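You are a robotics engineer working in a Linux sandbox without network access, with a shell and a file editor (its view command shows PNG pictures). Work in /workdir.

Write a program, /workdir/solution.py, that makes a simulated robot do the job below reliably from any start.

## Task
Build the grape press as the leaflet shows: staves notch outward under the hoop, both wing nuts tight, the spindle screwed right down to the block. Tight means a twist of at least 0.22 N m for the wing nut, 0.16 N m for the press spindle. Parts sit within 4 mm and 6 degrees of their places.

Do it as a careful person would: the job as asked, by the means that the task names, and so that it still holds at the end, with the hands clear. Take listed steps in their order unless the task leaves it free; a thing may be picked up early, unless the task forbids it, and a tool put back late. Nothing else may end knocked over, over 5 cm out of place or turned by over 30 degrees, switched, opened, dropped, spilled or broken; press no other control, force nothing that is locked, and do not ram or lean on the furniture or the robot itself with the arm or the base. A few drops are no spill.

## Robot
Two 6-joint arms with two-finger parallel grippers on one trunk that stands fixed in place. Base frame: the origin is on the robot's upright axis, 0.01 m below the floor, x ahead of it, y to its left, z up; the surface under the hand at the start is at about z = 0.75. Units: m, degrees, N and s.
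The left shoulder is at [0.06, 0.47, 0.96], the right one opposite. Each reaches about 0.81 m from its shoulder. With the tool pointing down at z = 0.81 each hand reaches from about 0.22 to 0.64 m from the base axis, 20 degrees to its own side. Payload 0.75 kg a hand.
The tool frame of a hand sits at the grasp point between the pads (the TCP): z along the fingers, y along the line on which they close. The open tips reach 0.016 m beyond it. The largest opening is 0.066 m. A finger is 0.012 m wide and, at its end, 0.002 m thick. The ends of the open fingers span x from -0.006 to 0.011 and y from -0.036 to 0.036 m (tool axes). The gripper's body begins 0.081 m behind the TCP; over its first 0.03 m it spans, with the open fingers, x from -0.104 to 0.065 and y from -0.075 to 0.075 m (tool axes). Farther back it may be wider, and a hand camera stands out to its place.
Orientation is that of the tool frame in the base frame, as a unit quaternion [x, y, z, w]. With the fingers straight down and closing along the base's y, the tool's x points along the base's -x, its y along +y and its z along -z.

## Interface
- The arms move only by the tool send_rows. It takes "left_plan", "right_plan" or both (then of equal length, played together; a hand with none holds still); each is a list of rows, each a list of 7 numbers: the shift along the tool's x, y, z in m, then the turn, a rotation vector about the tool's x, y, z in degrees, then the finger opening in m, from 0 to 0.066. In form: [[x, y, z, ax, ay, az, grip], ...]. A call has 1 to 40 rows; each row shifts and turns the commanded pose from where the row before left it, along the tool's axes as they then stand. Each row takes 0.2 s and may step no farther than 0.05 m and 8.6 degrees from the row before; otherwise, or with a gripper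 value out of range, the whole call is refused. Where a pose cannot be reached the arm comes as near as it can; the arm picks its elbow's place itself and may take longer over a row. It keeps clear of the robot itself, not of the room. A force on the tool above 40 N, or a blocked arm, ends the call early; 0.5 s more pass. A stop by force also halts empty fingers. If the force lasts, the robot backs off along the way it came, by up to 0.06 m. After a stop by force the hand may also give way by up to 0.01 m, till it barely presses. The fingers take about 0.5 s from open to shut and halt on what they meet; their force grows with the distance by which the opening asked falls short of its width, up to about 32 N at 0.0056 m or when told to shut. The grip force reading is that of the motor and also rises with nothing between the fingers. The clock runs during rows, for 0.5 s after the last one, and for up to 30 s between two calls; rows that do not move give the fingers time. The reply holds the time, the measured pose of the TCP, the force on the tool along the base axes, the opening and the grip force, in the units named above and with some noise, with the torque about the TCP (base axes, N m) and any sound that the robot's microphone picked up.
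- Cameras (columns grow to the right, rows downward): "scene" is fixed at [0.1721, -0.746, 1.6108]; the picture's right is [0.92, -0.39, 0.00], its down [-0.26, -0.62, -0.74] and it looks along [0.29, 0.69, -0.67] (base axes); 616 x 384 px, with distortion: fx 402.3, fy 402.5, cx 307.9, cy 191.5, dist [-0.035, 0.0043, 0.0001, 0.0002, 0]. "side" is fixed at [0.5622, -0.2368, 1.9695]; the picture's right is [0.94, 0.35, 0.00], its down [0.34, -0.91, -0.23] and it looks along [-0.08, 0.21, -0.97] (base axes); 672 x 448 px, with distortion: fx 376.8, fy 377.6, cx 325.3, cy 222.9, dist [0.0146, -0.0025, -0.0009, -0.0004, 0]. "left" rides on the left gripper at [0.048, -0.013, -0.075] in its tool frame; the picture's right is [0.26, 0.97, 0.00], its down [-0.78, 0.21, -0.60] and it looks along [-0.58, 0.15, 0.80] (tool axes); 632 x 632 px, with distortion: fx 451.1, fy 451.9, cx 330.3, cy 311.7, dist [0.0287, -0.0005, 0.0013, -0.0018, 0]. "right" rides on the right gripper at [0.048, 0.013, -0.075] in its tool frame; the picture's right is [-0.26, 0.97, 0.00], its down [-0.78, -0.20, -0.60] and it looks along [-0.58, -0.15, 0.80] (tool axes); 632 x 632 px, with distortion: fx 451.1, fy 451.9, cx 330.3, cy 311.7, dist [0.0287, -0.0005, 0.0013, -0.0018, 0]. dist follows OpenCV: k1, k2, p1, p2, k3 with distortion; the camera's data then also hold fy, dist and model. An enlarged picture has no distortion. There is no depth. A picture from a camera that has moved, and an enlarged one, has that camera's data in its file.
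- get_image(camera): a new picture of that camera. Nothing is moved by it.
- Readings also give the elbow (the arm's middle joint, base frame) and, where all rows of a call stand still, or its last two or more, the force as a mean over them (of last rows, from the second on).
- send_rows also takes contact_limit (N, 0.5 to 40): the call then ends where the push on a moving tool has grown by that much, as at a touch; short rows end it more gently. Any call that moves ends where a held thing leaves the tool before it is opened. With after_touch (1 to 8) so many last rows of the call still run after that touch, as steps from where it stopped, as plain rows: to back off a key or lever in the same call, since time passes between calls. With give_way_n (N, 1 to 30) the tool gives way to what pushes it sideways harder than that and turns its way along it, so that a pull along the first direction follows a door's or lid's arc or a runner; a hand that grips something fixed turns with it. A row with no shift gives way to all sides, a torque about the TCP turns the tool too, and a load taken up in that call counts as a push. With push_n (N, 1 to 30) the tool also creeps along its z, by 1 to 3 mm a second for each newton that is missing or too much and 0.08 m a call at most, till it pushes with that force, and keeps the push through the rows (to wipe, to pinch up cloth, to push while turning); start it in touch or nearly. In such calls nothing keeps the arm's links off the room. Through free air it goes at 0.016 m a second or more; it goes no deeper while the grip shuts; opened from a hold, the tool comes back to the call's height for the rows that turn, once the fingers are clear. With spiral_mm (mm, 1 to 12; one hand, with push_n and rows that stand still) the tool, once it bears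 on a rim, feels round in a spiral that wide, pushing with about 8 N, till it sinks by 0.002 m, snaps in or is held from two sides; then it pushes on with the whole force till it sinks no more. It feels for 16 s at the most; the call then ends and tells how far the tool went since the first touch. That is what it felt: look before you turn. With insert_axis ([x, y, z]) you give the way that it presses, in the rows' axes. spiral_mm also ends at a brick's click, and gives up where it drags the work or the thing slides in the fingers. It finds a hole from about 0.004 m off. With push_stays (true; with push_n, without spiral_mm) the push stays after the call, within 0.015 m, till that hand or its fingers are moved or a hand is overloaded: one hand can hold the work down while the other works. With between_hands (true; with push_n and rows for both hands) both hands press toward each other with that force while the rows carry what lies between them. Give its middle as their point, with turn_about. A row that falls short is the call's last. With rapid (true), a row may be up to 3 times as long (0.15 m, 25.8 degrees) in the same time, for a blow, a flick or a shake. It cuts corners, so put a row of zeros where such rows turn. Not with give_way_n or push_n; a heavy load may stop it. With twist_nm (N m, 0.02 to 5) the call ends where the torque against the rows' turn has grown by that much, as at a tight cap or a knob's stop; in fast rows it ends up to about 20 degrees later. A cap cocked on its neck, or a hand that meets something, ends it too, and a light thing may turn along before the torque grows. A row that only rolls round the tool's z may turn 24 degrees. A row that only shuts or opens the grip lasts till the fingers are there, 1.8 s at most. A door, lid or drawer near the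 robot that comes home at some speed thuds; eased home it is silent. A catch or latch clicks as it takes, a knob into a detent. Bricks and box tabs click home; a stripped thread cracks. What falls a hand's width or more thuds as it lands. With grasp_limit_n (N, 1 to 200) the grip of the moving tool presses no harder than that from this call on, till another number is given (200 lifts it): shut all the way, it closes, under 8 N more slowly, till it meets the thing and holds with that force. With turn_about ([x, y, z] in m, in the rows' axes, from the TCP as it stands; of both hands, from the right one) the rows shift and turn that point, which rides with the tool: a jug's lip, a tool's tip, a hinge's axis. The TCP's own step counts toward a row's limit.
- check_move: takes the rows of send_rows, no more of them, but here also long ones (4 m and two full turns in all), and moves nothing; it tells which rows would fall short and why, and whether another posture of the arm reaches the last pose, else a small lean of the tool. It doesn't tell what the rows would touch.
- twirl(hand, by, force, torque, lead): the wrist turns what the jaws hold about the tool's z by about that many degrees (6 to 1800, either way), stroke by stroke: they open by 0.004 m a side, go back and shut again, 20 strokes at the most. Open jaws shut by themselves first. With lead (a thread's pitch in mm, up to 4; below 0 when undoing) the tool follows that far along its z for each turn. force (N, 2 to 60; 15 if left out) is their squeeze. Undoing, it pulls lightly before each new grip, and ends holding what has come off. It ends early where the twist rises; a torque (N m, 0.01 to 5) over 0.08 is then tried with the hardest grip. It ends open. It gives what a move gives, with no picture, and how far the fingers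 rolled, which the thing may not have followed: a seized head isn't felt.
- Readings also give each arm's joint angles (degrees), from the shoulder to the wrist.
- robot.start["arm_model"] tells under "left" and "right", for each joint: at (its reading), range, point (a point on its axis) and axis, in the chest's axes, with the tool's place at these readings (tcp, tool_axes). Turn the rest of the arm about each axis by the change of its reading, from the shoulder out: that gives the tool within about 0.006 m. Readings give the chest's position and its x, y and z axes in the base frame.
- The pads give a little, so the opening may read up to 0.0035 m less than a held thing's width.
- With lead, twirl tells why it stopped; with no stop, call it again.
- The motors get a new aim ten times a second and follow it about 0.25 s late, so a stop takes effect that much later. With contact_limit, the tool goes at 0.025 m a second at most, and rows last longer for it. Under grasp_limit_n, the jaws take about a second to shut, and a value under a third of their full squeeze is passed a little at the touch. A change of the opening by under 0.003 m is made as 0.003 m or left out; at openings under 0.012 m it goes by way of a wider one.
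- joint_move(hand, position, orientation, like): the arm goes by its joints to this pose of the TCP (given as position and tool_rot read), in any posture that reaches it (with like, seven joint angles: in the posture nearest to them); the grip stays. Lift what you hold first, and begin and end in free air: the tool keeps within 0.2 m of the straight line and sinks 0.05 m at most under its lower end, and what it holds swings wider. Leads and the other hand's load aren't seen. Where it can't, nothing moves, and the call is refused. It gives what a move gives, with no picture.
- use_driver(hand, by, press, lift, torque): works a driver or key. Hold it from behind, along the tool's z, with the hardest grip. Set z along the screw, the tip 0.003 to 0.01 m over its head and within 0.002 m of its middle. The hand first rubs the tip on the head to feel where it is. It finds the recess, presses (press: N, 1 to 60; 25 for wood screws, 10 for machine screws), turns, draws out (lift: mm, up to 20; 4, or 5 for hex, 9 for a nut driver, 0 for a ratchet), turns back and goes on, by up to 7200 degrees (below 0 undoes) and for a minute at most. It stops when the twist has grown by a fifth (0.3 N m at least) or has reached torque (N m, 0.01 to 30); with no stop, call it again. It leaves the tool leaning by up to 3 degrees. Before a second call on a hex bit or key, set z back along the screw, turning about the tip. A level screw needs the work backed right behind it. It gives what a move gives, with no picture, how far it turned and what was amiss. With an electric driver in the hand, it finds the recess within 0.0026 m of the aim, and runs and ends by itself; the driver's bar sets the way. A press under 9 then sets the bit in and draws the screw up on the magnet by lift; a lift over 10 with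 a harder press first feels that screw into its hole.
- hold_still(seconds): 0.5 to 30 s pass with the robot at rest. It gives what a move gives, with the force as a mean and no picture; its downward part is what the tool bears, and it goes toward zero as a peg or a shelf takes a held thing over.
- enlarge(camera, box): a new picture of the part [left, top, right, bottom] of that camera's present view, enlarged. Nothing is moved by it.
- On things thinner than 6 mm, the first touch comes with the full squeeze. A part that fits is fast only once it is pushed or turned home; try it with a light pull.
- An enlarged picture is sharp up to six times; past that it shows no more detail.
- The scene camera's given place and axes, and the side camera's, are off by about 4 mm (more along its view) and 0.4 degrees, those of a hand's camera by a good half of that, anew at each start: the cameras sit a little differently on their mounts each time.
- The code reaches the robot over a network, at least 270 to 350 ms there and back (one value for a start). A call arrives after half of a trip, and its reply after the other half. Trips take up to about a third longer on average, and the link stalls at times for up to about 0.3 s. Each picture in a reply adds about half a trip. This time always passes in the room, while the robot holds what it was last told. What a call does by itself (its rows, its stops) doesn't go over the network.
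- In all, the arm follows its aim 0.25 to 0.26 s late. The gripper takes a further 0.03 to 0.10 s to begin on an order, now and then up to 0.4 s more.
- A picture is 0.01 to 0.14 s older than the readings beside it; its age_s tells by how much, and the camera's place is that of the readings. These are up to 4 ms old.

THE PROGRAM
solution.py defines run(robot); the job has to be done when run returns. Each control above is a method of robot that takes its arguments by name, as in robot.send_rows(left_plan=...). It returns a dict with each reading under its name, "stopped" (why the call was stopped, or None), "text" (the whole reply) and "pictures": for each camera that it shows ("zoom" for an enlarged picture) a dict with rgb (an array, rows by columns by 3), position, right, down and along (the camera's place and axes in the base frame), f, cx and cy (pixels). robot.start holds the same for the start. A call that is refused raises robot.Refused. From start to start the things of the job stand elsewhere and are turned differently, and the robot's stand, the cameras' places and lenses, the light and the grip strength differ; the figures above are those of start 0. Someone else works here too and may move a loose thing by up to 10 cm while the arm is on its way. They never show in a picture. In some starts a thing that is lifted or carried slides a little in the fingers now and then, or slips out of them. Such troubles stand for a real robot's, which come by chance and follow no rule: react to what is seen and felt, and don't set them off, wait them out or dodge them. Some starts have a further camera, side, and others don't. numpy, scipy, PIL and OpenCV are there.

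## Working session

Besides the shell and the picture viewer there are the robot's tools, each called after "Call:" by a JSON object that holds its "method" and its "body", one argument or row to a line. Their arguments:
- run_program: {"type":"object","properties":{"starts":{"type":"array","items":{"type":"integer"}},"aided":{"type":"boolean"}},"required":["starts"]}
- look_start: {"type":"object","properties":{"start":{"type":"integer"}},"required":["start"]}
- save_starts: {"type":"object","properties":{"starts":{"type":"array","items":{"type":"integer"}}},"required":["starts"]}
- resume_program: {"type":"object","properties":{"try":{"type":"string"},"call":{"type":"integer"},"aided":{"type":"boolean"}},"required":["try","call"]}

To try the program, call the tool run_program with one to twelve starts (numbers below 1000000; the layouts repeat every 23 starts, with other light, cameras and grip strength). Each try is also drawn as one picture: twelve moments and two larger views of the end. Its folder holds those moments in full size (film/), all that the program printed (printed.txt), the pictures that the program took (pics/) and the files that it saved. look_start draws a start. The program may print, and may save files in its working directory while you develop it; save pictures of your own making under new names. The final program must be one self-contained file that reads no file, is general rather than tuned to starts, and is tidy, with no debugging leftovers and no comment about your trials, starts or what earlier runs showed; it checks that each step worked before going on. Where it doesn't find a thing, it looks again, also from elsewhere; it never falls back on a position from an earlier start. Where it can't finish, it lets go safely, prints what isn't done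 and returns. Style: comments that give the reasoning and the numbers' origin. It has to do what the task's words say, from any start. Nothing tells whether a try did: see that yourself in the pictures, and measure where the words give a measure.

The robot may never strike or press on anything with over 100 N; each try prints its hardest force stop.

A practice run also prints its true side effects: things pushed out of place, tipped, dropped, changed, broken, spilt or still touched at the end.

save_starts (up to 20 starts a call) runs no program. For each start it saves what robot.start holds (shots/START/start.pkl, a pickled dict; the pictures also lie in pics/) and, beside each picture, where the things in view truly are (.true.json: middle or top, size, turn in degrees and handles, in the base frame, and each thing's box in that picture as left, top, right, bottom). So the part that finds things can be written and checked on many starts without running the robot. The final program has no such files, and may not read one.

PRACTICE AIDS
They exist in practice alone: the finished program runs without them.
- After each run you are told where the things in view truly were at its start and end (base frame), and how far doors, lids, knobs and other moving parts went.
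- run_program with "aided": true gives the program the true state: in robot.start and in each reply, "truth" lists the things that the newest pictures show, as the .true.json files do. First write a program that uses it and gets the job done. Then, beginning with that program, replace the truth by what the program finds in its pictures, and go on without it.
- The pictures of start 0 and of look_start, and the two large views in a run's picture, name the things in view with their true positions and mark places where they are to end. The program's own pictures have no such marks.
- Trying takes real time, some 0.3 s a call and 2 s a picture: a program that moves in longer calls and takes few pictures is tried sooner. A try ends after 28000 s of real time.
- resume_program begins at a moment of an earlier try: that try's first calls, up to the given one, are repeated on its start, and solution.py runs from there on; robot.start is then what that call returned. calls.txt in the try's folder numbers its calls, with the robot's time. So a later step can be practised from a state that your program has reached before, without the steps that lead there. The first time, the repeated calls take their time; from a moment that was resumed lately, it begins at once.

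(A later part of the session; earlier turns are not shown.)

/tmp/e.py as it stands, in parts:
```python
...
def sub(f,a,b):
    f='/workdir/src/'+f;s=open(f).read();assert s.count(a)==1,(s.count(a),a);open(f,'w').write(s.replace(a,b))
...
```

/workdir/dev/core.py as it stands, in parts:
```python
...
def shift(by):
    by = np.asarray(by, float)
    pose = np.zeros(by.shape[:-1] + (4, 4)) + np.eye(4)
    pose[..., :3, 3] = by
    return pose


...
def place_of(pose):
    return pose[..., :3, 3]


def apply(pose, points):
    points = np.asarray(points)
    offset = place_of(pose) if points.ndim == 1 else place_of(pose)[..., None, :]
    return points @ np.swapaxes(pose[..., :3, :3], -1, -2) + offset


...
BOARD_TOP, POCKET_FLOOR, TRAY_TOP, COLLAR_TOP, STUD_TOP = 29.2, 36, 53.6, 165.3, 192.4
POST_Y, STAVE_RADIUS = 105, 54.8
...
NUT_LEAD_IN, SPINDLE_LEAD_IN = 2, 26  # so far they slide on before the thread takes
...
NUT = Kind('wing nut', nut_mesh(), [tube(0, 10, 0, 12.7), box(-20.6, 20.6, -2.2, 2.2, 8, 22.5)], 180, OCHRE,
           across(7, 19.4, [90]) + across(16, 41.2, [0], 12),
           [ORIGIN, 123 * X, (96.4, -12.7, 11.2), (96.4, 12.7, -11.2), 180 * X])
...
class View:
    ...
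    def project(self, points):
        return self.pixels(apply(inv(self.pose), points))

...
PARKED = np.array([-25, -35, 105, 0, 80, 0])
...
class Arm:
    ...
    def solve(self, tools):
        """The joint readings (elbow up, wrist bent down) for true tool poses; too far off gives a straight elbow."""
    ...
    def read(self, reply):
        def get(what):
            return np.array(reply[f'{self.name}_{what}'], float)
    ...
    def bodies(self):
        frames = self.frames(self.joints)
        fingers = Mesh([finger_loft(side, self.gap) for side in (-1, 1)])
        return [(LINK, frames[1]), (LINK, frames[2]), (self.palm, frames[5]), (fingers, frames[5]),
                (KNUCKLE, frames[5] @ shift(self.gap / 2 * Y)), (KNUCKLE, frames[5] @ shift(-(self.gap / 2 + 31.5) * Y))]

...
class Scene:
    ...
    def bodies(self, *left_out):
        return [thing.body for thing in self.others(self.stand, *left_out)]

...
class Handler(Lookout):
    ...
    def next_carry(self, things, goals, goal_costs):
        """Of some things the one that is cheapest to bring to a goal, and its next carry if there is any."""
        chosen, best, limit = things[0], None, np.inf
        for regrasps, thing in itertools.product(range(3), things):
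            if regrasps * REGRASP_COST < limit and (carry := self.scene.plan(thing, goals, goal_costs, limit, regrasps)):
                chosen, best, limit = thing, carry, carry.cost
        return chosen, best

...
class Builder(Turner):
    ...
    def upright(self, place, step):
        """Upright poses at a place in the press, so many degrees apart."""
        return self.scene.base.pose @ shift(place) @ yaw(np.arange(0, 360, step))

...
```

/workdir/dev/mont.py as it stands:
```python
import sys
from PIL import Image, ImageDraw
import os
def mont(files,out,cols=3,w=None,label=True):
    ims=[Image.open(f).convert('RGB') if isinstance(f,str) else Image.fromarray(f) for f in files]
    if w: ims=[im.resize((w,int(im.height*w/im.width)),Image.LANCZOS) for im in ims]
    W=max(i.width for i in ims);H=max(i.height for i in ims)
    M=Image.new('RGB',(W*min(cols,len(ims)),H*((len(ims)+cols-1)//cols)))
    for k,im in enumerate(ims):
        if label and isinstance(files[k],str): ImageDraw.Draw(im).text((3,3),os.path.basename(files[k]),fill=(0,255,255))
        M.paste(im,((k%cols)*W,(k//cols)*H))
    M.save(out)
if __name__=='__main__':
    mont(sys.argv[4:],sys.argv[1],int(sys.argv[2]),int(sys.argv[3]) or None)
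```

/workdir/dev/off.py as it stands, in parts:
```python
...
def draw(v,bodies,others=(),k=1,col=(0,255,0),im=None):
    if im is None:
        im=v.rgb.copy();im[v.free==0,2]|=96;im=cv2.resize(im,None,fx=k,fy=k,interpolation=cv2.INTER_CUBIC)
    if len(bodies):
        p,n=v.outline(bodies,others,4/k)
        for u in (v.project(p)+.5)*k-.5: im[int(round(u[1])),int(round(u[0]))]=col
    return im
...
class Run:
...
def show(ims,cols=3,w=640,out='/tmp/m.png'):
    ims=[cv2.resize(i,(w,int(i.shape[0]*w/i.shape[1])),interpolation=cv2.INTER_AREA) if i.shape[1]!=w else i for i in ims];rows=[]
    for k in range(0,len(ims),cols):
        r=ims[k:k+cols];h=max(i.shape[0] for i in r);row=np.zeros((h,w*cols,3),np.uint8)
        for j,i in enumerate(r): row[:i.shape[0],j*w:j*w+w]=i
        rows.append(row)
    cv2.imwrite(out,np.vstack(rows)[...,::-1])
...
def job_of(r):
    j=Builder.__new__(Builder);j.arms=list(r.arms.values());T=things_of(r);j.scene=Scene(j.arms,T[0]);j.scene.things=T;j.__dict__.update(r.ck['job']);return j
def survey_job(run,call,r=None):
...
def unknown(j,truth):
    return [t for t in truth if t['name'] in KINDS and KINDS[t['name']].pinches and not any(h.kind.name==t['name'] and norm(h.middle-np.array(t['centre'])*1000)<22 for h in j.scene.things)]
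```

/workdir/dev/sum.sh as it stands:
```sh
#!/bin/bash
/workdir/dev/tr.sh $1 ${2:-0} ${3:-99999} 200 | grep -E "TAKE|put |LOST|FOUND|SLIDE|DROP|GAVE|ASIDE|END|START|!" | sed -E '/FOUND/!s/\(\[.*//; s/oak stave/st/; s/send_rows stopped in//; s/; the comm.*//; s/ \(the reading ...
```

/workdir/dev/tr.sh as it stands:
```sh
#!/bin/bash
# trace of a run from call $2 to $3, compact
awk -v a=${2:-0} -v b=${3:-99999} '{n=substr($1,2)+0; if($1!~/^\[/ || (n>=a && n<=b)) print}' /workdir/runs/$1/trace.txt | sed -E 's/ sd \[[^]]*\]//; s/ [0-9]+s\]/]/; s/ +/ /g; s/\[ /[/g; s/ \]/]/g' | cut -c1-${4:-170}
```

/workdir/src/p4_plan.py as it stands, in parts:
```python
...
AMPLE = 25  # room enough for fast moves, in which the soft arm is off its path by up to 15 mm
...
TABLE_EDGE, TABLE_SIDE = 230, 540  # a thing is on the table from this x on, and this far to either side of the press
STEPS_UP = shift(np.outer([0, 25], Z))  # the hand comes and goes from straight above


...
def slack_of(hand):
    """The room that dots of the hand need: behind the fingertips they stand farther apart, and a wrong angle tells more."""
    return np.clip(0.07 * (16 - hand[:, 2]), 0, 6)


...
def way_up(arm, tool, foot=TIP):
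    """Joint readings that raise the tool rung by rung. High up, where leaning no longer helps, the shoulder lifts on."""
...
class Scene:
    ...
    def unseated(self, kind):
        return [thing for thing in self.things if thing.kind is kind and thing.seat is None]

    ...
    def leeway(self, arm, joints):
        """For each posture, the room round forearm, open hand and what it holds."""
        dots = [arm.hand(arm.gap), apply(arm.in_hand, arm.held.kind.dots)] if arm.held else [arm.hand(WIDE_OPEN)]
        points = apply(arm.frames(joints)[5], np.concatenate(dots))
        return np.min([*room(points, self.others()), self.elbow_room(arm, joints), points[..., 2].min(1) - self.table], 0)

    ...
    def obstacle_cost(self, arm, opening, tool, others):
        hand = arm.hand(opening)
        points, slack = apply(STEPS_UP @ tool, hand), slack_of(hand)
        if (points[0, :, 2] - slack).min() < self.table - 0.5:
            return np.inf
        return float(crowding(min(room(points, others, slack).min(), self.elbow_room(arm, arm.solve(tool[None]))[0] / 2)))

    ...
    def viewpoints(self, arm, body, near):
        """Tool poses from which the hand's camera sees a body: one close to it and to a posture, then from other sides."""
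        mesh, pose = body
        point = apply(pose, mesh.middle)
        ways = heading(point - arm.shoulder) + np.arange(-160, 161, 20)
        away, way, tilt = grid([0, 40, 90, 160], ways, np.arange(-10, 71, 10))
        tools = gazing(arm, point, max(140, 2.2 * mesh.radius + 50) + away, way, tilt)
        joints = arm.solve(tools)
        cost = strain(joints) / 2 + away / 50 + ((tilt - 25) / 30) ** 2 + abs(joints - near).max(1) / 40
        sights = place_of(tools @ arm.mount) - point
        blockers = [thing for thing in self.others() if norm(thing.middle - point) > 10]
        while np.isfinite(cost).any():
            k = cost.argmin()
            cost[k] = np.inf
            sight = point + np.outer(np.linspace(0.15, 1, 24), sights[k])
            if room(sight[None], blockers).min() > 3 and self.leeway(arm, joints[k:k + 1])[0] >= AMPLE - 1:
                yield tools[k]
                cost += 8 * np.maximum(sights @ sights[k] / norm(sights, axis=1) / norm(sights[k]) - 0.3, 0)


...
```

```bash
cd /workdir && ls /tmp/e.py && cat /tmp/e.py && dev/sum.sh 062_start75 560 800; dev/sum.sh 062_start74 0 500; ls runs/062_start74 runs/062_start75 | tr '\n' ' '
```

```text
/tmp/e.py
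import sys;sys.path.insert(0,'/workdir/dev')
def sub(f,a,b):
    f='/workdir/src/'+f;s=open(f).read();assert s.count(a)==1,(s.count(a),a);open(f,'w').write(s.replace(a,b))
def between(f,a,b,new):
    f='/workdir/src/'+f;s=open(f).read();assert s.count(a)==1,(s.count(a),a);i=s.index(a);j=s.index(b,i);open(f,'w').write(s[:i]+new+s[j:])

[565] pressing block right 45.6 swivel 0 [0. 0. 68.] tilt 45 cost 0.8 final True at [-123.2 -166.5 -0.1 0. -10.9]  >19
[602] press beam right 32 swivel 0 [0. 0. 20.5] tilt 45 cost 8.6 final True at [-66.2 -525.8 -0.5 0.3 69.9]  >17
[638] wing nut right 19.4 swivel 0 [0. 0. 7.] tilt 30 cost 2.3 final True at [-10.9 -189.5 0.5 0.1 164.8]  F F F F F F F
[649] wing nut right 19.4 swivel 0 [0. 0. 7.] tilt 30 cost 11.6 final False at [-11. -189.4 1.1 0.2 163.9]  F F F F F F F
[660] press spindle right 52.6 swivel 0 [0. 0. 77.] tilt 14 cost 6.6 final True at [99.7 -343.7 5.9 74.5 -157.3]  >24

[106] pressing plate right 24 swivel 0 [-0. 0. 28.] tilt 60 cost 3.3 final True at [-156.9 -279.4 0.2 0.1 -0.8]  >14
[142] st left 8.0 swivel 0 [-3. 6. 88.5] tilt 30 cost 0.4 final True at [-30.3 156.6 -0.6 0.2 -9.8]  >23
[188] st left 34.2 swivel 0 [-1.5 0. 74.] tilt 30 cost 0.4 final True at [-83.5 372.5 0.7 0.2 -64.]  >22
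[229] st left 13.6 swivel 0 [-0.4 0. 73.] tilt 30 cost 0.3 final True at [44.9 343.7 -1.7 0.2 179.8]  >24
[272] st left 8.0 swivel 0 [-3. -6. 88.5] tilt 22 cost 0.5 final True at [44.9 212.4 -0.7 0.2 179.9]  >21
[313] st left 8.0 swivel 0 [-3. -6. 88.5] tilt 37 cost 0.4 final True at [107.9 435.6 -0.4 0.2 -38.8]  >23
[356] st left 8.0 swivel 0 [-3. 6. 88.5] tilt 30 cost 0.3 final True at [-45.1 275.9 -0.8 0.4 179.6] 
[365] !  row 5 (left hand): the held thing left the tool
[365] LOST st [-45.5 275.7 42.6 0.6 179.8] ['fetch', 'take', 'travel', 'follow', 'send']
[429] GAVE UP dev: not found on the table
[435] st left 13.6 swivel 0 [-0.4 0. 73.] tilt 30 cost 0.3 final True at [45. 277.9 -0.9 0.2 179.1]  >18
[471] st left 8.0 swivel 0 [-3. 0. 88.5] tilt 23 cost 0.6 final True at [-84.4 247.8 -0.2 0.2 -155.] 
runs/062_start74: calls.txt ck_100.pkl ck_1046.pkl ck_1252.pkl ck_136.pkl ck_184.pkl ck_225.pkl ck_268.pkl ck_309.pkl ck_352.pkl ck_429.pkl ck_467.pkl ck_512.pkl ck_585.pkl ck_621.pkl ck_656.pkl ck_871.pkl d0110_001_check_place0.jpg d0112_002_check_place0.jpg d0116_003_check_hold0.jpg d0116_004_check_hold0.jpg d0121_005_check_hold0.jpg d0121_005_check_hold1.jpg d0121_005_check_hold2.jpg d0121_006_check_hold0.jpg d0121_006_check_hold1.jpg d0121_006_check_hold2.jpg d0130_007_check_hold0.jpg d0130_007_check_hold1.jpg d0130_007_check_hold2.jpg d0130_008_check_hold0.jpg d0130_008_check_hold1.jpg d0130_008_check_hold2.jpg d0146_009_check_place0.jpg d0149_010_check_place0.jpg d0155_011_check_hold0.jpg d0155_012_check_hold0.jpg d0161_013_check_hold0.jpg d0161_013_check_hold1.jpg d0161_013_check_hold2.jpg d0161_014_check_hold0.jpg d0161_014_check_hold1.jpg d0161_014_check_hold2.jpg d0165_015_check_hold0.jpg d0165_015_check_hold1.jpg d0165_015_check_hold2.jpg d0165_016_check_hold0.jpg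 d0165_016_check_hold1.jpg d0165_016_check_hold2.jpg d0178_017_check_hold0.jpg d0178_017_check_hold1.jpg d0178_017_check_hold2.jpg d0178_018_check_hold0.jpg d0178_018_check_hold1.jpg d0178_018_check_hold2.jpg d0191_019_check_place0.jpg d0193_020_check_place0.jpg d0197_021_check_hold0.jpg d0197_022_check_hold0.jpg d0202_023_check_hold0.jpg d0202_023_check_hold1.jpg d0202_023_check_hold2.jpg d0202_024_check_hold0.jpg d0202_024_check_hold1.jpg d0202_024_check_hold2.jpg d0209_025_check_hold0.jpg d0209_025_check_hold1.jpg d0209_025_check_hold2.jpg d0209_026_check_hold0.jpg d0209_026_check_hold1.jpg d0209_026_check_hold2.jpg d0219_027_check_hold0.jpg d0219_027_check_hold1.jpg d0219_027_check_hold2.jpg d0219_028_check_hold0.jpg d0219_028_check_hold1.jpg d0219_028_check_hold2.jpg d0232_029_check_place0.jpg d0234_030_check_place0.jpg d0238_031_check_hold0.jpg d0238_032_check_hold0.jpg d0244_033_check_hold0.jpg d0244_033_check_hold1.jpg d0244_033_check_hold2.jpg d0244_034_check_hold0.jpg d0244_034_check_hold1.jpg d0244_034_check_hold2.jpg d0244_035_check_hold0.jpg d0244_035_check_hold1.jpg d0244_035_check_hold2.jpg d0249_036_check_hold0.jpg d0249_036_check_hold1.jpg d0249_036_check_hold2.jpg d0249_037_check_hold0.jpg d0249_037_check_hold1.jpg d0249_037_check_hold2.jpg d0262_038_check_hold0.jpg d0262_038_check_hold1.jpg d0262_038_check_hold2.jpg d0262_039_check_hold0.jpg d0262_039_check_hold1.jpg d0262_039_check_hold2.jpg d0276_040_check_place0.jpg d0279_041_check_place0.jpg d0282_042_check_hold0.jpg d0282_043_check_hold0.jpg d0287_044_check_hold0.jpg d0287_044_check_hold1.jpg d0287_044_check_hold2.jpg d0287_045_check_hold0.jpg d0287_045_check_hold1.jpg d0287_045_check_hold2.jpg d0293_046_check_hold0.jpg d0293_046_check_hold1.jpg d0293_046_check_hold2.jpg d0293_047_check_hold0.jpg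 d0293_047_check_hold1.jpg d0293_047_check_hold2.jpg d0303_048_check_hold0.jpg d0303_048_check_hold1.jpg d0303_048_check_hold2.jpg d0303_049_check_hold0.jpg d0303_049_check_hold1.jpg d0303_049_check_hold2.jpg d0303_050_check_hold0.jpg d0303_050_check_hold1.jpg d0303_050_check_hold2.jpg d0316_051_check_place0.jpg d0319_052_check_place0.jpg d0323_053_check_hold0.jpg d0323_054_check_hold0.jpg d0328_055_check_hold0.jpg d0328_055_check_hold1.jpg d0328_055_check_hold2.jpg d0328_056_check_hold0.jpg d0328_056_check_hold1.jpg d0328_056_check_hold2.jpg d0334_057_check_hold0.jpg d0334_057_check_hold1.jpg d0334_057_check_hold2.jpg d0334_058_check_hold0.jpg d0334_058_check_hold1.jpg d0334_058_check_hold2.jpg d0346_059_check_hold0.jpg d0346_059_check_hold1.jpg d0346_059_check_hold2.jpg d0346_060_check_hold0.jpg d0346_060_check_hold1.jpg d0346_060_check_hold2.jpg d0359_061_check_place0.jpg d0362_062_check_place0.jpg d0438_063_check_place0.jpg d0440_064_check_place0.jpg d0443_065_check_hold0.jpg d0443_066_check_hold0.jpg d0448_067_check_hold0.jpg d0448_067_check_hold1.jpg d0448_067_check_hold2.jpg d0448_068_check_hold0.jpg d0448_068_check_hold1.jpg d0448_068_check_hold2.jpg d0452_069_check_hold0.jpg d0452_069_check_hold1.jpg d0452_069_check_hold2.jpg d0452_070_check_hold0.jpg d0452_070_check_hold1.jpg d0452_070_check_hold2.jpg d0461_071_check_hold0.jpg d0461_071_check_hold1.jpg d0461_071_check_hold2.jpg d0461_072_check_hold0.jpg d0461_072_check_hold1.jpg d0461_072_check_hold2.jpg d0461_073_check_hold0.jpg d0461_073_check_hold1.jpg d0461_073_check_hold2.jpg d0475_074_check_place0.jpg d0477_075_check_place0.jpg d0480_076_check_hold0.jpg d0480_077_check_hold0.jpg d0480_078_check_hold0.jpg d0485_079_check_hold0.jpg d0485_079_check_hold1.jpg d0485_079_check_hold2.jpg d0485_080_check_hold0.jpg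 d0485_080_check_hold1.jpg d0485_080_check_hold2.jpg d0492_081_check_hold0.jpg d0492_081_check_hold1.jpg d0492_081_check_hold2.jpg d0492_082_check_hold0.jpg d0492_082_check_hold1.jpg d0492_082_check_hold2.jpg d0506_083_check_hold0.jpg d0506_083_check_hold1.jpg d0506_083_check_hold2.jpg d0506_084_check_hold0.jpg d0506_084_check_hold1.jpg d0506_084_check_hold2.jpg d0506_085_check_hold0.jpg d0506_085_check_hold1.jpg d0506_085_check_hold2.jpg d0537_086_check_place0.jpg d0539_087_check_place0.jpg d0543_088_check_hold0.jpg d0543_089_check_hold0.jpg d0549_090_check_hold0.jpg d0549_090_check_hold1.jpg d0549_090_check_hold2.jpg d0549_091_check_hold0.jpg d0549_091_check_hold1.jpg d0549_091_check_hold2.jpg d0561_092_check_hold0.jpg d0561_092_check_hold1.jpg d0561_092_check_hold2.jpg d0561_093_check_hold0.jpg d0561_093_check_hold1.jpg d0561_093_check_hold2.jpg d0567_094_check_hold0.jpg d0567_094_check_hold1.jpg d0567_094_check_hold2.jpg d0567_095_check_hold0.jpg d0567_095_check_hold1.jpg d0567_095_check_hold2.jpg d0579_096_check_hold0.jpg d0579_096_check_hold1.jpg d0579_096_check_hold2.jpg d0579_097_check_hold0.jpg d0579_097_check_hold1.jpg d0579_097_check_hold2.jpg d0594_098_check_place0.jpg d0596_099_check_place0.jpg d0600_100_check_hold0.jpg d0600_101_check_hold0.jpg d0606_102_check_hold0.jpg d0606_102_check_hold1.jpg d0606_102_check_hold2.jpg d0606_103_check_hold0.jpg d0606_103_check_hold1.jpg d0606_103_check_hold2.jpg d0615_104_check_hold0.jpg d0615_104_check_hold1.jpg d0615_104_check_hold2.jpg d0615_105_check_hold0.jpg d0615_105_check_hold1.jpg d0615_105_check_hold2.jpg d0628_106_check_place0.jpg d0630_107_check_place0.jpg d0634_108_check_hold0.jpg d0634_109_check_hold0.jpg d0639_110_check_hold0.jpg d0639_110_check_hold1.jpg d0639_110_check_hold2.jpg d0639_111_check_hold0.jpg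 d0639_111_check_hold1.jpg d0639_111_check_hold2.jpg d0650_112_check_hold0.jpg d0650_112_check_hold1.jpg d0650_112_check_hold2.jpg d0650_113_check_hold0.jpg d0650_113_check_hold1.jpg d0650_113_check_hold2.jpg d0663_114_check_place0.jpg d0665_115_check_place0.jpg d0669_116_check_hold0.jpg d0669_117_check_hold0.jpg d0674_118_check_hold0.jpg d0674_118_check_hold1.jpg d0674_118_check_hold2.jpg d0674_119_check_hold0.jpg d0674_119_check_hold1.jpg d0674_119_check_hold2.jpg d0688_120_check_hold0.jpg d0688_120_check_hold1.jpg d0688_120_check_hold2.jpg d0688_121_check_hold0.jpg d0688_121_check_hold1.jpg d0688_121_check_hold2.jpg d0688_122_check_hold0.jpg d0688_122_check_hold1.jpg d0688_122_check_hold2.jpg d0883_123_check_place0.jpg d0886_124_check_place0.jpg d0896_125_check_hold0.jpg d0896_126_check_hold0.jpg d0900_127_check_hold0.jpg d0900_128_check_hold0.jpg d0900_129_check_hold0.jpg d0903_130_check_hold0.jpg d0903_131_check_hold0.jpg d0915_132_check_place0.jpg d0917_133_check_place0.jpg d0922_134_check_hold0.jpg d0922_135_check_hold0.jpg d0927_136_check_hold0.jpg d0927_136_check_hold1.jpg d0927_136_check_hold2.jpg d0927_137_check_hold0.jpg d0927_137_check_hold1.jpg d0927_137_check_hold2.jpg d0937_138_check_hold0.jpg d0937_138_check_hold1.jpg d0937_138_check_hold2.jpg d0937_139_check_hold0.jpg d0937_139_check_hold1.jpg d0937_139_check_hold2.jpg d0937_140_check_hold0.jpg d0937_140_check_hold1.jpg d0937_140_check_hold2.jpg d1056_141_check_place0.jpg d1059_142_check_place0.jpg d1062_143_check_hold0.jpg d1062_144_check_hold0.jpg d1066_145_check_hold0.jpg d1066_146_check_hold0.jpg d1069_147_check_hold0.jpg d1069_148_check_hold0.jpg d1081_149_check_place0.jpg d1083_150_check_place0.jpg d1089_151_check_hold0.jpg d1089_152_check_hold0.jpg d1094_153_check_hold0.jpg d1094_153_check_hold1.jpg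 d1094_153_check_hold2.jpg d1094_154_check_hold0.jpg d1094_154_check_hold1.jpg d1094_154_check_hold2.jpg d1094_155_check_hold0.jpg d1094_155_check_hold1.jpg d1094_155_check_hold2.jpg d1103_156_check_hold0.jpg d1103_156_check_hold1.jpg d1103_156_check_hold2.jpg d1103_157_check_hold0.jpg d1103_157_check_hold1.jpg d1103_157_check_hold2.jpg d1108_158_check_hold0.jpg d1108_158_check_hold1.jpg d1108_158_check_hold2.jpg d1108_159_check_hold0.jpg d1108_159_check_hold1.jpg d1108_159_check_hold2.jpg d1115_160_check_hold0.jpg d1115_160_check_hold1.jpg d1115_160_check_hold2.jpg d1115_161_check_hold0.jpg d1115_161_check_hold1.jpg d1115_161_check_hold2.jpg film film.png first.pkl log.pkl pics printed.txt solution.py sv_377.pkl sv_429.pkl sv_528.pkl trace.txt  runs/062_start75: calls.txt ck_133.pkl ck_169.pkl ck_206.pkl ck_240.pkl ck_301.pkl ck_379.pkl ck_431.pkl ck_467.pkl ck_513.pkl ck_560.pkl ck_599.pkl ck_635.pkl ck_644.pkl ck_655.pkl ck_85.pkl ck_876.pkl d0108_001_check_place0.jpg d0110_002_check_place0.jpg d0117_003_check_hold0.jpg d0117_004_check_hold0.jpg d0123_005_check_hold0.jpg d0123_005_check_hold1.jpg d0123_006_check_hold0.jpg d0123_006_check_hold1.jpg d0128_007_check_hold0.jpg d0128_007_check_hold1.jpg d0128_008_check_hold0.jpg d0128_008_check_hold1.jpg d0141_009_check_place0.jpg d0143_010_check_place0.jpg d0146_011_check_hold0.jpg d0146_012_check_hold0.jpg d0150_013_check_hold0.jpg d0150_013_check_hold1.jpg d0150_014_check_hold0.jpg d0150_014_check_hold1.jpg d0156_015_check_hold0.jpg d0156_015_check_hold1.jpg d0156_016_check_hold0.jpg d0156_016_check_hold1.jpg d0164_017_check_hold0.jpg d0164_017_check_hold1.jpg d0164_018_check_hold0.jpg d0164_018_check_hold1.jpg d0175_019_check_place0.jpg d0178_020_check_place0.jpg d0181_021_check_hold0.jpg d0181_022_check_hold0.jpg d0185_023_check_hold0.jpg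 d0185_023_check_hold1.jpg d0185_024_check_hold0.jpg d0185_024_check_hold1.jpg d0191_025_check_hold0.jpg d0191_025_check_hold1.jpg d0191_026_check_hold0.jpg d0191_026_check_hold1.jpg d0201_027_check_hold0.jpg d0201_027_check_hold1.jpg d0201_028_check_hold0.jpg d0201_028_check_hold1.jpg d0212_029_check_place0.jpg d0214_030_check_place0.jpg d0217_031_check_hold0.jpg d0217_032_check_hold0.jpg d0221_033_check_hold0.jpg d0221_033_check_hold1.jpg d0221_034_check_hold0.jpg d0221_034_check_hold1.jpg d0227_035_check_hold0.jpg d0227_035_check_hold1.jpg d0227_036_check_hold0.jpg d0227_036_check_hold1.jpg d0235_037_check_hold0.jpg d0235_037_check_hold1.jpg d0235_038_check_hold0.jpg d0235_038_check_hold1.jpg d0245_039_check_place0.jpg d0247_040_check_place0.jpg d0251_041_check_hold0.jpg d0251_042_check_hold0.jpg d0254_043_check_hold0.jpg d0254_044_check_hold0.jpg d0257_045_check_hold0.jpg d0257_046_check_hold0.jpg d0268_047_check_place0.jpg d0270_048_check_place0.jpg d0273_049_check_hold0.jpg d0273_050_check_hold0.jpg d0277_051_check_hold0.jpg d0277_051_check_hold1.jpg d0277_052_check_hold0.jpg d0277_052_check_hold1.jpg d0283_053_check_hold0.jpg d0283_053_check_hold1.jpg d0283_054_check_hold0.jpg d0283_054_check_hold1.jpg d0296_055_check_hold0.jpg d0296_055_check_hold1.jpg d0296_056_check_hold0.jpg d0296_056_check_hold1.jpg d0309_057_check_place0.jpg d0311_058_check_place0.jpg d0315_059_check_hold0.jpg d0315_060_check_hold0.jpg d0319_061_check_hold0.jpg d0319_062_check_hold0.jpg d0322_063_check_hold0.jpg d0322_064_check_hold0.jpg d0331_065_check_place0.jpg d0333_066_check_place0.jpg d0337_067_check_hold0.jpg d0337_068_check_hold0.jpg d0340_069_check_hold0.jpg d0340_070_check_hold0.jpg d0343_071_check_hold0.jpg d0343_072_check_hold0.jpg d0352_073_check_place0.jpg d0354_074_check_place0.jpg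 d0359_075_check_hold0.jpg d0359_076_check_hold0.jpg d0363_077_check_hold0.jpg d0363_077_check_hold1.jpg d0363_078_check_hold0.jpg d0363_078_check_hold1.jpg d0367_079_check_hold0.jpg d0367_079_check_hold1.jpg d0367_080_check_hold0.jpg d0367_080_check_hold1.jpg d0374_081_check_hold0.jpg d0374_081_check_hold1.jpg d0374_082_check_hold0.jpg d0374_082_check_hold1.jpg d0385_083_check_place0.jpg d0387_084_check_place0.jpg d0392_085_check_hold0.jpg d0392_086_check_hold0.jpg d0396_087_check_hold0.jpg d0396_087_check_hold1.jpg d0396_088_check_hold0.jpg d0396_088_check_hold1.jpg d0400_089_check_hold0.jpg d0400_089_check_hold1.jpg d0400_090_check_hold0.jpg d0400_090_check_hold1.jpg d0414_091_check_hold0.jpg d0414_091_check_hold1.jpg d0414_092_check_hold0.jpg d0414_092_check_hold1.jpg d0426_093_check_hold0.jpg d0426_093_check_hold1.jpg d0426_094_check_hold0.jpg d0426_094_check_hold1.jpg d0437_095_check_place0.jpg d0440_096_check_place0.jpg d0444_097_check_hold0.jpg d0444_098_check_hold0.jpg d0448_099_check_hold0.jpg d0448_099_check_hold1.jpg d0448_100_check_hold0.jpg d0448_100_check_hold1.jpg d0452_101_check_hold0.jpg d0452_101_check_hold1.jpg d0452_102_check_hold0.jpg d0452_102_check_hold1.jpg d0462_103_check_hold0.jpg d0462_103_check_hold1.jpg d0462_104_check_hold0.jpg d0462_104_check_hold1.jpg d0473_105_check_place0.jpg d0476_106_check_place0.jpg d0479_107_check_hold0.jpg d0479_108_check_hold0.jpg d0479_109_check_hold0.jpg d0483_110_check_hold0.jpg d0483_110_check_hold1.jpg d0483_111_check_hold0.jpg d0483_111_check_hold1.jpg d0483_112_check_hold0.jpg d0483_112_check_hold1.jpg d0488_113_check_hold0.jpg d0488_113_check_hold1.jpg d0488_114_check_hold0.jpg d0488_114_check_hold1.jpg d0488_115_check_hold0.jpg d0488_115_check_hold1.jpg d0499_116_check_hold0.jpg d0499_116_check_hold1.jpg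 d0499_117_check_hold0.jpg d0499_117_check_hold1.jpg d0499_118_check_hold0.jpg d0499_118_check_hold1.jpg d0508_119_check_hold0.jpg d0508_119_check_hold1.jpg d0508_120_check_hold0.jpg d0508_120_check_hold1.jpg d0508_121_check_hold0.jpg d0508_121_check_hold1.jpg d0519_122_check_place0.jpg d0521_123_check_place0.jpg d0524_124_check_hold0.jpg d0524_125_check_hold0.jpg d0528_126_check_hold0.jpg d0528_127_check_hold0.jpg d0531_128_check_hold0.jpg d0531_129_check_hold0.jpg d0540_130_check_place0.jpg d0542_131_check_place0.jpg d0545_132_check_hold0.jpg d0545_133_check_hold0.jpg d0549_134_check_hold0.jpg d0549_134_check_hold1.jpg d0549_135_check_hold0.jpg d0549_135_check_hold1.jpg d0555_136_check_hold0.jpg d0555_136_check_hold1.jpg d0555_137_check_hold0.jpg d0555_137_check_hold1.jpg d0568_138_check_place0.jpg d0570_139_check_place0.jpg d0575_140_check_hold0.jpg d0575_141_check_hold0.jpg d0580_142_check_hold0.jpg d0580_142_check_hold1.jpg d0580_143_check_hold0.jpg d0580_143_check_hold1.jpg d0594_144_check_hold0.jpg d0594_144_check_hold1.jpg d0594_145_check_hold0.jpg d0594_145_check_hold1.jpg d0605_146_check_place0.jpg d0607_147_check_place0.jpg d0613_148_check_hold0.jpg d0613_149_check_hold0.jpg d0618_150_check_hold0.jpg d0618_150_check_hold1.jpg d0618_151_check_hold0.jpg d0618_151_check_hold1.jpg d0630_152_check_hold0.jpg d0630_152_check_hold1.jpg d0630_153_check_hold0.jpg d0630_153_check_hold1.jpg d0665_154_check_place0.jpg d0667_155_check_place0.jpg d0676_156_check_hold0.jpg d0676_157_check_hold0.jpg d0682_158_check_hold0.jpg d0682_158_check_hold1.jpg d0682_159_check_hold0.jpg d0682_159_check_hold1.jpg d0690_160_check_hold0.jpg d0690_160_check_hold1.jpg d0690_161_check_hold0.jpg d0690_161_check_hold1.jpg d0694_162_check_hold0.jpg d0694_162_check_hold1.jpg d0694_163_check_hold0.jpg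 d0694_163_check_hold1.jpg d0700_164_check_hold0.jpg d0700_164_check_hold1.jpg d0700_165_check_hold0.jpg d0700_165_check_hold1.jpg film film.png first.pkl log.pkl pics printed.txt solution.py sv_102.pkl trace.txt 
```

```bash
cd /workdir && cat src/p2_vision.py
```

```text
# ---------------------------------------------------------------------------------------------
# Seeing. A "body" is a pair (mesh, pose).
# ---------------------------------------------------------------------------------------------

SQUARE = 130  # over a square of table this wide, a thing shows much the same outline
SLACKS = (2, 3, 4, 6, 9, 14, 20)  # pixels by which an outline may miss an edge in a coarse search


def hidden(points, bodies):
    """Which points lie behind a body; both are given in the camera's frame."""
    out = np.zeros(len(points), bool)
    rays = points / norm(points, axis=1, keepdims=True)
    for mesh, pose in bodies:
        middle = apply(pose, mesh.middle)
        near = np.flatnonzero(~out & (middle @ middle - (rays @ middle) ** 2 < mesh.radius ** 2))
        if len(near):
            quads, normals = mesh.quads @ pose[:3, :3].T + place_of(pose), mesh.normals @ pose[:3, :3].T
            plane = (normals * quads[:, 0]).sum(1)
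            quads, normals, plane = (np.float32(a[plane < 0]) for a in (quads, normals, plane))
            some = np.float32(points[near])
            behind = some @ normals.T < plane - 0.2
            for side in np.cross(quads, np.roll(quads, -1, 1)).transpose(1, 2, 0):
                behind &= some @ side <= 0
            out[near] = behind.any(1)
    return out


class View:
    """A picture without distortion, and the pose of its camera."""

    def __init__(self, picture):
        self.rgb, self.f = np.ascontiguousarray(picture['rgb'], np.uint8), picture['f']
        self.centre = np.array([picture['cx'], picture['cy']])
        self.size = np.array(self.rgb.shape[1::-1])
        self.free = np.full(self.rgb.shape[:2], 255, np.uint8)  # 0 where the robot is in the way
        if picture.get('dist') is not None:
            lens, ideal = (np.array([[self.f, 0, self.centre[0]], [0, fy, self.centre[1]], [0, 0, 1]])
                           for fy in (picture.get('fy', self.f), self.f))
            self.rgb, self.free = (cv2.undistort(image, lens, np.array(picture['dist'], float), None, ideal)
                                   for image in (self.rgb, self.free))
        self.free = cv2.erode(self.free // 255, np.ones((11, 11)), borderValue=0)
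        self.pose = shift(1000 * np.array(picture['position']))
        axes = np.c_[picture['right'], picture['down'], picture['along']]
        self.pose[:3, :3] = Rotation.from_matrix(axes).as_matrix()
        # The logarithm makes edges independent of the light; the 60 keeps dark grain out.
        self.image = np.log(cv2.GaussianBlur(np.float32(self.rgb), (0, 0), 0.8) + 60)
        self.blockers = [(STAND.mesh, np.eye(4))]  # bodies of the robot
        self.open = self.telling = self.free  # where a search heeds the tint, and where the edges
        self.tint, self.edges, self.maps = None, None, {}

    def pixels(self, seen):
        """Pixels of points in the camera's frame."""
        return seen[..., :2] / np.maximum(seen[..., 2:], 1) * self.f + self.centre

    def project(self, points):
        return self.pixels(apply(inv(self.pose), points))

    def shows(self, pixels):
        column, row = np.clip(pixels, 0, self.size - 1).astype(int).T
        return self.free[row, column] > 0

    def blot(self, points, margin):
        """Ignore the part of the picture that some points span."""
        hull = cv2.convexHull(np.int32(np.clip(self.project(points), -20000, 20000)))
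        cv2.fillConvexPoly(self.free, hull, 0)
        cv2.polylines(self.free, [hull], True, 0, 2 * margin)

    def outline(self, bodies, others=(), spacing=6, whole=False):
        """Points on the bodies' visible edges, so many pixels apart, and the edges' normals in the picture.

        whole: also those behind the robot or beyond the picture's border.
        """
        to_camera = inv(self.pose)
        seen = [(mesh, to_camera @ pose) for mesh, pose in [*bodies, *others, *([] if whole else self.blockers)]]
        ends = []
        for mesh, pose in seen[:len(bodies)]:
            eye = place_of(inv(pose)) - mesh.edges[:, :1]
            first, second = ((eye * mesh.edges[:, 2:]).sum(2) > 0).T
            ends.append(mesh.edges[(first != second) | (mesh.sharp & first), :2] @ pose[:3, :3].T + place_of(pose))
        ends = np.concatenate(ends)
        ends = ends[ends[..., 2].max(1) > 25]
        for near, far in (ends[:, 0], ends[:, 1]), (ends[:, 1], ends[:, 0]):  # cut 20 mm before the lens
            cut = near[:, 2] < 20
            near[cut] += (far - near)[cut] * (20 - near[cut, 2:]) / (far - near)[cut, 2:]
        along = self.pixels(ends[:, 1]) - self.pixels(ends[:, 0])
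        length = norm(along, axis=1) + 1e-9
        marks = np.arange(spacing / 2, length.sum() - 1e-6, spacing)
        edge = np.searchsorted(np.cumsum(length), marks)
        back = (np.cumsum(length)[edge] - marks) / length[edge]
        share = np.c_[back, 1 - back] / ends[edge, :, 2]  # even steps in the picture, not in space
        points = (ends[edge] * share[..., None]).sum(1) / share.sum(1, keepdims=True)
        normals = (along / length[:, None])[edge, ::-1] * [1, -1]
        keep = np.flatnonzero(self.shows(self.pixels(points)) | whole)
        keep = keep[~hidden(points[keep], seen)]
        return apply(self.pose, points[keep]), normals[keep]

    def slopes(self, points, normals, frame):
        """Pixels that outline points go along their normals for each mm or degree of a twist in a frame."""
        seen = apply(inv(self.pose), points)
        slope = np.c_[normals, -(normals * seen[:, :2]).sum(1) / seen[:, 2]] * self.f / seen[:, 2:]
        slope = slope @ self.pose[:3, :3].T @ frame[:3, :3]
        return np.c_[slope, np.radians(np.cross(apply(inv(frame), points), slope))]

    def match(self, points, normals, reach):
        """How far along its normal each outline point has an edge, and how clear that is (0 to 1)."""
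        steps = np.arange(-reach - 2, reach + 3)
        line = self.project(points)[:, None] + normals[:, None] * steps[:, None]
        beside = normals[:, None, ::-1] * [2, -2]
        profile = sum(cv2.remap(self.image, np.float32(line + k * beside), None, cv2.INTER_LINEAR,
                                borderMode=cv2.BORDER_REPLICATE) for k in (-1, 0, 1)) / 3
        change = norm(profile[:, 2:] - profile[:, :-2], axis=2)
        before, here, after, steps = change[:, :-2], change[:, 1:-1], change[:, 2:], steps[2:-2]
        peak = (here > before) & (here >= after) & self.shows(line[:, 2:-2]).T
        best = (peak * here / (here + 0.08) * np.exp(-0.5 * (steps / (0.6 * reach)) ** 2)).argmax(1)
        before, here, after, peak = (a[np.arange(len(best)), best] for a in (before, here, after, peak))
        between = np.clip(0.5 * (before - after) / np.minimum(before - 2 * here + after, -1e-9), -0.5, 0.5)
        return steps[best] + between, peak * here ** 2 / (here ** 2 + 0.06 ** 2)

    def rule_out_edges(self, bodies):
        """For a search by edges alone: leave out those of these bodies, in the three nearest directions."""
        points, normals = self.outline(bodies, (), 3)
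        rest = np.ones((8, *self.free.shape), np.uint8)
        rest.put(self.spots(points, np.eye(4)[None]) + self.layers(normals, np.c_[-1:2]), 0)
        self.open, self.tint, self.maps = self.free, 100 * self.free, {}
        self.telling = self.free * [cv2.erode(layer, np.ones((7, 7))) for layer in rest]

    def rule_out_faces(self, bodies, tint, table):
        """For a search: leave out what these bodies and the robot cover, and map a tint against some table points."""
        self.open, self.maps = self.free.copy(), {}
        for mesh, pose in [*bodies, *self.blockers]:
            for quad in apply(inv(self.pose) @ pose, mesh.quads):
                if quad[:, 2].min() > 20:
                    cv2.fillConvexPoly(self.open, np.int32(self.pixels(quad)), 0)
        self.open = self.telling = cv2.erode(self.open, np.ones((9, 9)))
        colours = np.log(cv2.GaussianBlur(np.float32(self.rgb), (0, 0), 1.5) + 10).reshape(-1, 3)
        bare = self.spots(table, np.eye(4)[None])[0]
        bare = bare[self.open.take(bare) > 0]
        colours -= np.median(colours[bare] if len(bare) else colours, 0)
        self.tint = np.uint8(100 * np.clip(2 * colours @ np.float32(tint) - 0.5, 0, 1)) * self.open.ravel()

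    def tinted(self, points, moves):
        """For each move of some points, the share that is in the open, and the share that has the tint."""
        spots = self.spots(points, moves)
        return self.open.take(spots).mean(1), self.tint.take(spots).mean(1) / 100

    def edge_maps(self, slack):
        """For eight directions: how clear an edge lies within so many pixels (0 to 100; 25 if unseen)."""
        if self.edges is None:
            dx, dy = (cv2.Sobel(self.image, cv2.CV_32F, *order, scale=0.25) for order in ((1, 0), (0, 1)))
            xx, xy, yy = (cv2.GaussianBlur(a @ np.ones(3, np.float32), (0, 0), 1)
                          for a in (dx * dx, dx * dy, dy * dy))
            even, odd = np.array([xx - yy, 2 * xy]) / (xx + yy + 0.05 ** 2)
            self.edges = [np.uint8(100 * np.maximum(even * np.cos(a) + odd * np.sin(a), 0) ** 2)
                          for a in np.arange(8, dtype=np.float32) * np.pi / 4]
        if slack not in self.maps:
            disc = cv2.getStructuringElement(cv2.MORPH_ELLIPSE, (2 * slack + 1,) * 2)
            self.maps[slack] = np.where(self.telling, [cv2.dilate(m, disc) for m in self.edges * self.telling], 25)
        return self.maps[slack]

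    def spots(self, points, moves):
        """For each move (row) and point (column), the number of its pixel."""
        seen = np.float32((inv(self.pose) @ moves)[:, :3]).transpose(1, 0, 2) @ np.float32(
            np.c_[points, np.ones(len(points))].T)
        scale = np.float32(self.f) / np.maximum(seen[2], 1)
        column, row = (np.int32(np.clip(seen[k] * scale + np.float32(self.centre[k] + 0.5), 0, int(self.size[k]) - 1))
                       for k in (0, 1))
        return row * int(self.size[0]) + column

    def layers(self, normals, turned=0):
        """Where in the edge maps the layer for each normal begins."""
        return np.int32((np.round(heading(normals) / 22.5) + turned) % 8 * self.size.prod())

    def score(self, points, normals, moves, slack):
        """For each move of an outline (row), the edge maps under its points."""
        return self.edge_maps(slack).take(self.spots(points, moves) + self.layers(normals))


# move: takes the bodies to where they are seen. sureness: the inverse covariance of that move,
# as a twist in the frame. support: the share of the outline on edges. weakest: that share for the
# direction in which it is least. count: the outline's points in view.
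Fit = namedtuple('Fit', 'move sureness support weakest count', defaults=(np.zeros((6, 6)), 0, 0, 0))


def merit(fit):
    """Chance alone gives a support of about 0.15."""
    return (fit.support - 0.15) * np.sqrt(fit.count)


def refine(views, bodies, frame, doubt, others=(), move=np.eye(4), reaches=(6, 4, 3, 2, 2)):
    """Lay the bodies' outline on the nearest edges. doubt: how far they may be off, as a twist in the frame."""
    prior = np.diag(1 / np.square(doubt, dtype=float))
    for reach in reaches:
        found = []
        for view in views:
            points, normals = view.outline([(mesh, move @ pose) for mesh, pose in bodies], others, 5)
            if len(points):
                found.append((view.slopes(points, normals, frame), *view.match(points, normals, reach)))
        if not found:
            return Fit(move)
        slopes, offsets, clear = map(np.concatenate, zip(*found))
        so_far, step = untwist(inv(frame) @ move @ frame), np.zeros(6)
        for _ in range(6):
            miss = offsets - slopes @ step
            weighted = slopes.T * clear / (1 + (4 * miss / reach) ** 2)
            step = np.linalg.solve(weighted @ slopes + prior, weighted @ offsets - prior @ so_far)
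        move = frame @ twist(step) @ inv(frame) @ move
    borne, shifts = clear * (abs(miss) < 1), slopes[:, :3]
    by_direction = np.linalg.eigvals(np.linalg.pinv(shifts.T @ shifts) @ (shifts.T * borne) @ shifts).real
    return Fit(move, weighted @ slopes, borne.mean(), by_direction.min(), len(miss))


def locate(views, bodies, frame, span, doubt, others=(), tries=3):
    """Search a grid of twists, span to either side, for the bodies, and refine the best few."""
    sparse = [view.outline(bodies, others, 5) for view in views]
    every = sum(len(points) for points, _ in sparse) // 200 + 1
    sparse = [(view, points[::every], normals[::every])
              for view, (points, normals) in zip(views, sparse) if len(points)]
    if not sparse:
        return Fit(np.eye(4))
    pace = np.sqrt(np.mean(np.concatenate([view.slopes(*outline, frame) for view, *outline in sparse]) ** 2, 0))
    for slack in SLACKS:
        halves = np.int32(np.multiply(span, pace) / (1.5 * slack) + 0.5)
        if np.prod(2 * halves + 1.0) < 20000:
            break
    cells = np.indices(2 * halves + 1).reshape(6, -1).T - halves
    moves = frame @ twist(cells / (halves + 0.5) * span) @ inv(frame)
    score = sum(view.score(*outline, moves, slack).sum(1) for view, *outline in sparse)
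    fits = []
    while len(fits) < tries and (score.any() or not fits):
        best = score.argmax()
        score[abs(cells - cells[best]).max(1) <= 1] = 0
        fits.append(refine(views, bodies, frame, doubt, others, moves[best], (2 * slack + 2, slack + 3, 4, 3)))
    best = max(fits, key=merit)
    return refine(views, bodies, frame, doubt, others, best.move, (3, 2, 2))


def likeliest(views, kind, guesses, span, doubt, others=(), tries=3):
    """Locate a thing round each of some poses. Gives the pose and the fit of the best."""
    fits = [locate(views, [(kind.mesh, guess)], guess, span, doubt, others, tries) for guess in guesses]
    best = np.argmax([merit(fit) for fit in fits])
    return fits[best].move @ guesses[best], fits[best]


class Relief:
    """The heights of the table and of the bodies on it, on a grid of 4 mm."""

    def __init__(self, table, bodies):
        self.tops = np.full((300, 400), table, np.float32)
        for mesh, pose in bodies:
            dots = apply(pose, mesh.dots(3))
            np.maximum.at(self.tops.ravel(), self.cells(dots) % self.tops.size, dots[:, 2])
        self.near = cv2.dilate(self.tops, np.ones((5, 5)))

    @staticmethod
    def cells(points):
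        return np.int32(points[..., 0] / 4) * 400 + np.int32(points[..., 1] / 4 + 200)

    def drop(self, kind, pose, moves):
        """Raise level moves of a thing till it lies on top. Also tells where it is then borne on all sides."""
        # Its core, a cell within its faces, gets into every nook that the thing itself does.
        dots = np.float32(apply(pose, kind.dots - 4 * (kind.dots - kind.mesh.middle) / kind.mesh.half))
        cells = self.cells(dots + np.float32(place_of(moves))[:, None])
        rises = (self.tops.take(cells, mode='wrap') - dots[:, 2]).max(1)
        touching = self.near.take(cells, mode='wrap') - dots[:, 2] > rises[:, None] - 7
        sides = (dots - dots.mean(0)) @ apply(yaw(np.arange(0, 360, 30)), X).T > -2
        return shift(np.outer(rises + 4, Z)) @ moves, (np.float32(touching) @ sides).all(1)


def hunches(views, kind, rests, centres, relief):
    """Poses in which a thing may lie on the squares of table round some centres, the likeliest first.

    relief: what it may lie on; None for the bare table.
    """
    found = []
    for centre, rest in itertools.product(centres, rests):
        size = norm(apply(rest, kind.mesh.corners)[:, :2], axis=1).max()
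        n = int(SQUARE / (3.5 + size / 25))
        steps = shift(np.c_[(np.indices((n, n)).reshape(2, -1).T + 0.5 - n / 2) * SQUARE / n, np.zeros(n * n)])
        probes = centre + place_of(steps[::7]) + apply(rest, kind.mesh.middle)
        scales = {view: view.f / norm(centre - place_of(view.pose)) for view in views}  # pixels to the mm
        seeing = [view for view in views if scales[view] > 0.5 and view.shows(view.project(probes)).any()]
        period = kind.period if lean(rest) < 1 else 360
        for angle in np.linspace(0, period, int(np.radians(period) * size * n / SQUARE / 1.6) + 1, endpoint=False):
            pose = shift(centre) @ yaw(angle) @ rest
            moves, borne = relief.drop(kind, pose, steps) if relief else (steps, np.ones(n * n, bool))
            if not borne.any():
                continue
            sights, tinted = shares = np.zeros((2, n * n))
            for view in seeing:
                shares[:, borne] += view.tinted(apply(pose, kind.few_dots), moves[borne])
            likeness = tinted / (sights + 0.5)
            likely = np.flatnonzero(likeness > 0.25)
            if len(likely):
                score = np.zeros(n * n)
                for view in seeing:
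                    points, normals = view.outline([(kind.mesh, pose)], (), scales[view] * kind.mesh.radius / 8, whole=True)
                    slack = min(SLACKS, key=lambda slack: abs(slack - 0.7 * scales[view] * SQUARE / n))
                    # Wood grain can pass for a thing's sides or for its ends; for both, it gives up to about 25.
                    parts = (normals @ np.linalg.eigh(normals.T @ normals)[1]) ** 2
                    sides, ends = (view.score(points, normals, moves[likely], slack) @ (parts / parts.sum(0))).T
                    score[likely] += np.maximum(np.sqrt(sides * ends) - 25, 0)
                score *= likeness ** 2 / np.sqrt(sights + 1)
                peaks = (score == cv2.dilate(score.reshape(n, n), np.ones((7, 7))).ravel()) & (score > 0.5)
                found += [(score[k], moves[k] @ pose) for k in np.flatnonzero(peaks)]
    taken = np.zeros((0, 4))
    for _, pose in sorted(found, key=lambda pair: -pair[0]):
        new = np.r_[apply(pose, kind.mesh.middle), heading(pose[:3, 0] + pose[:3, 2])]
        if not ((norm((taken - new)[:, :3], axis=1) < 15) & (abs(wrap(taken[:, 3] - new[3], 180)) < 35)).any():
            taken = np.vstack([taken, new])
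            yield pose


def clearest(views, kind, pose, others):
    """The few views that show most of a thing."""
    worth = {}
    for view in views:
        to_camera = inv(view.pose)
        dots = apply(to_camera @ pose, kind.few_dots)
        shown = dots[view.shows(view.pixels(dots))]
        clear = ~hidden(shown, [(mesh, to_camera @ place) for mesh, place in [*others, *view.blockers]])
        worth[view] = (clear.sum() / len(dots)) ** 2 * view.f / norm(dots[0])
    return [view for view in sorted(views, key=worth.get)[-6:] if worth[view] > 0.2]


def recognise(views, kind, pose, span, others, loose=1):
    """Fit a thing that rests near a pose, trying each way round that looks alike. Gives its pose and the fit.

    loose: how much less sure than on the bare table its height and lean are.
    """
    frame = shift(apply(pose, kind.mesh.middle))
    doubt = [span / 2, span / 2, 0.7 * loose, 0.3 * loose, 0.3 * loose, span]
    spin = min(np.degrees(span / kind.mesh.radius) + 4, 25)
    # The way it is thought to lie has a small start. It stands on its head only where something props it.
    odds = np.where(lean(pose @ kind.twins) < 135, 1, 0.85 * (loose > 1))
    odds[0] = 1.05
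    fits = [(odd, twin, locate(views, [(kind.mesh, twin)], frame, [span, span, *[0.3 * (loose - 1)] * 3, spin], doubt, others))
            for odd, twin in zip(odds, pose @ kind.twins) if odd]
    _, twin, fit = max(fits, key=lambda found: found[0] * merit(found[2]))
    return fit.move @ twin, fit
```

```bash
cd /workdir && cp -r src /tmp/src_bak15 && cat > /tmp/ed.py <<'E'
exec(open('/tmp/e.py').read())
sub('p4_plan.py',"STEPS_UP = shift(np.outer([0, 25], Z))  # the hand comes and goes from straight above\n",
"COLUMN = shift(np.outer(np.arange(0, 151, 25), Z))  # the hand comes and goes from straight above\nSTEPS_UP = COLUMN[:2]  # all that counts where nothing overhangs\n")
sub('p4_plan.py',"points, slack = apply(STEPS_UP @ tool, hand), slack_of(hand)","points, slack = apply(COLUMN @ tool, hand), slack_of(hand)")
sub('p4_plan.py',"self.leeway(arm, joints[k:k + 1])[0] >= AMPLE - 1:","self.leeway(arm, way_up(arm, tools[k])[:11:2]).min() >= AMPLE - 1:")
E
python3 /tmp/ed.py && python3 dev/build.py && cat > dev/t1.py <<'E'
from off import *
r=Run('062_start75',635);j=job_of(r);s=j.scene
for a in j.arms: a.joints=PARKED+0.
goals=j.upright([0,-POST_Y,STUD_TOP-NUT_LEAD_IN],10)
for th in s.unseated(NUT):
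    t=time.time();_,c=j.next_carry([th],goals,0)
    print(apply(inv(s.base.pose),th.middle),time.time()-t,c and (c.cost,c.arm.name,c.width,c.final))
    if c:
        tool=c.start@c.grasp
        print(s.leeway(c.arm,way_up(c.arm,tool)))
        for v in itertools.islice(s.viewpoints(c.arm,th.body,c.arm.solve(tool)),2): print(place_of(v),s.leeway(c.arm,way_up(c.arm,v)).min())
E
timeout 200 dev/py t1.py
```

```text
[ -10.67 -189.28   10.76] 0.08475780487060547 (np.float64(3.9182133851749557), 'right', np.float64(19.4), np.True_)
[-0.25 10.89 15.96 15.96 15.96  7.05  4.25  1.89  3.7   4.96  9.7  14.82 23.55 25.   25.   25.   25.   25.   25.   25.  ]
[ 457.45 -153.33  821.13] 24.852149963378906
[ 497.96 -208.83  795.77] 25.0
[-142.82 -260.89   11.24] 0.023482799530029297 (np.float64(1.4701145600411807), 'right', np.float64(19.4), np.True_)
[ 2.66 17.66 25.   25.   25.   25.   25.   25.   25.   25.   25.   25.   25.   25.   25.   25.   25.   25.   25.   25.  ]
[ 333.29 -248.55  790.86] 25.0
[ 364.12 -212.25  796.25] 25.0
```

```bash
cd /workdir && cat > dev/t2.py <<'E'
from off import *
r=Run('062_start74',352)
j,V,truth,pts=survey_job('062_start74',377,r)
U=unknown(j,truth);print([(u['name'],u['centre'],u['yaw'],u.get('size')) for u in U])
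c=np.array(U[0]['centre'])*1000
ims=[]
j2,V2,_,_=survey_job('062_start74',429,r)
for v in V+V2:
    p=v.project(c)
    if (p>20).all() and (p<v.size-20).all():
        k=v.f/norm(c-place_of(v.pose));h=int(110*k)
        im=draw(v,j.scene.bodies())
        im=cv2.copyMakeBorder(im,h,h,h,h,cv2.BORDER_CONSTANT)
        x,y=p.astype(int);ims.append(cv2.resize(im[y:y+2*h,x:x+2*h],(320,320),interpolation=cv2.INTER_CUBIC));print(v.cam,v.call,round(k,2))
show(ims,4,320)
E
timeout 200 dev/py t2.py
```

```text
[('oak stave', [0.41, 0.423, 0.761], -174.0, [0.014, 0.035, 0.095])]
side 368 1.17
scene 369 1.02
left 371 1.03
left 375 1.05
left 377 1.0
side 387 1.16
side 390 1.25
side 391 1.23
scene 398 1.02
scene 399 1.05
scene 402 1.01
scene 403 0.96
right 405 0.57
right 415 0.43
left 419 0.98
left 421 1.07
left 427 1.05
left 429 0.92
```

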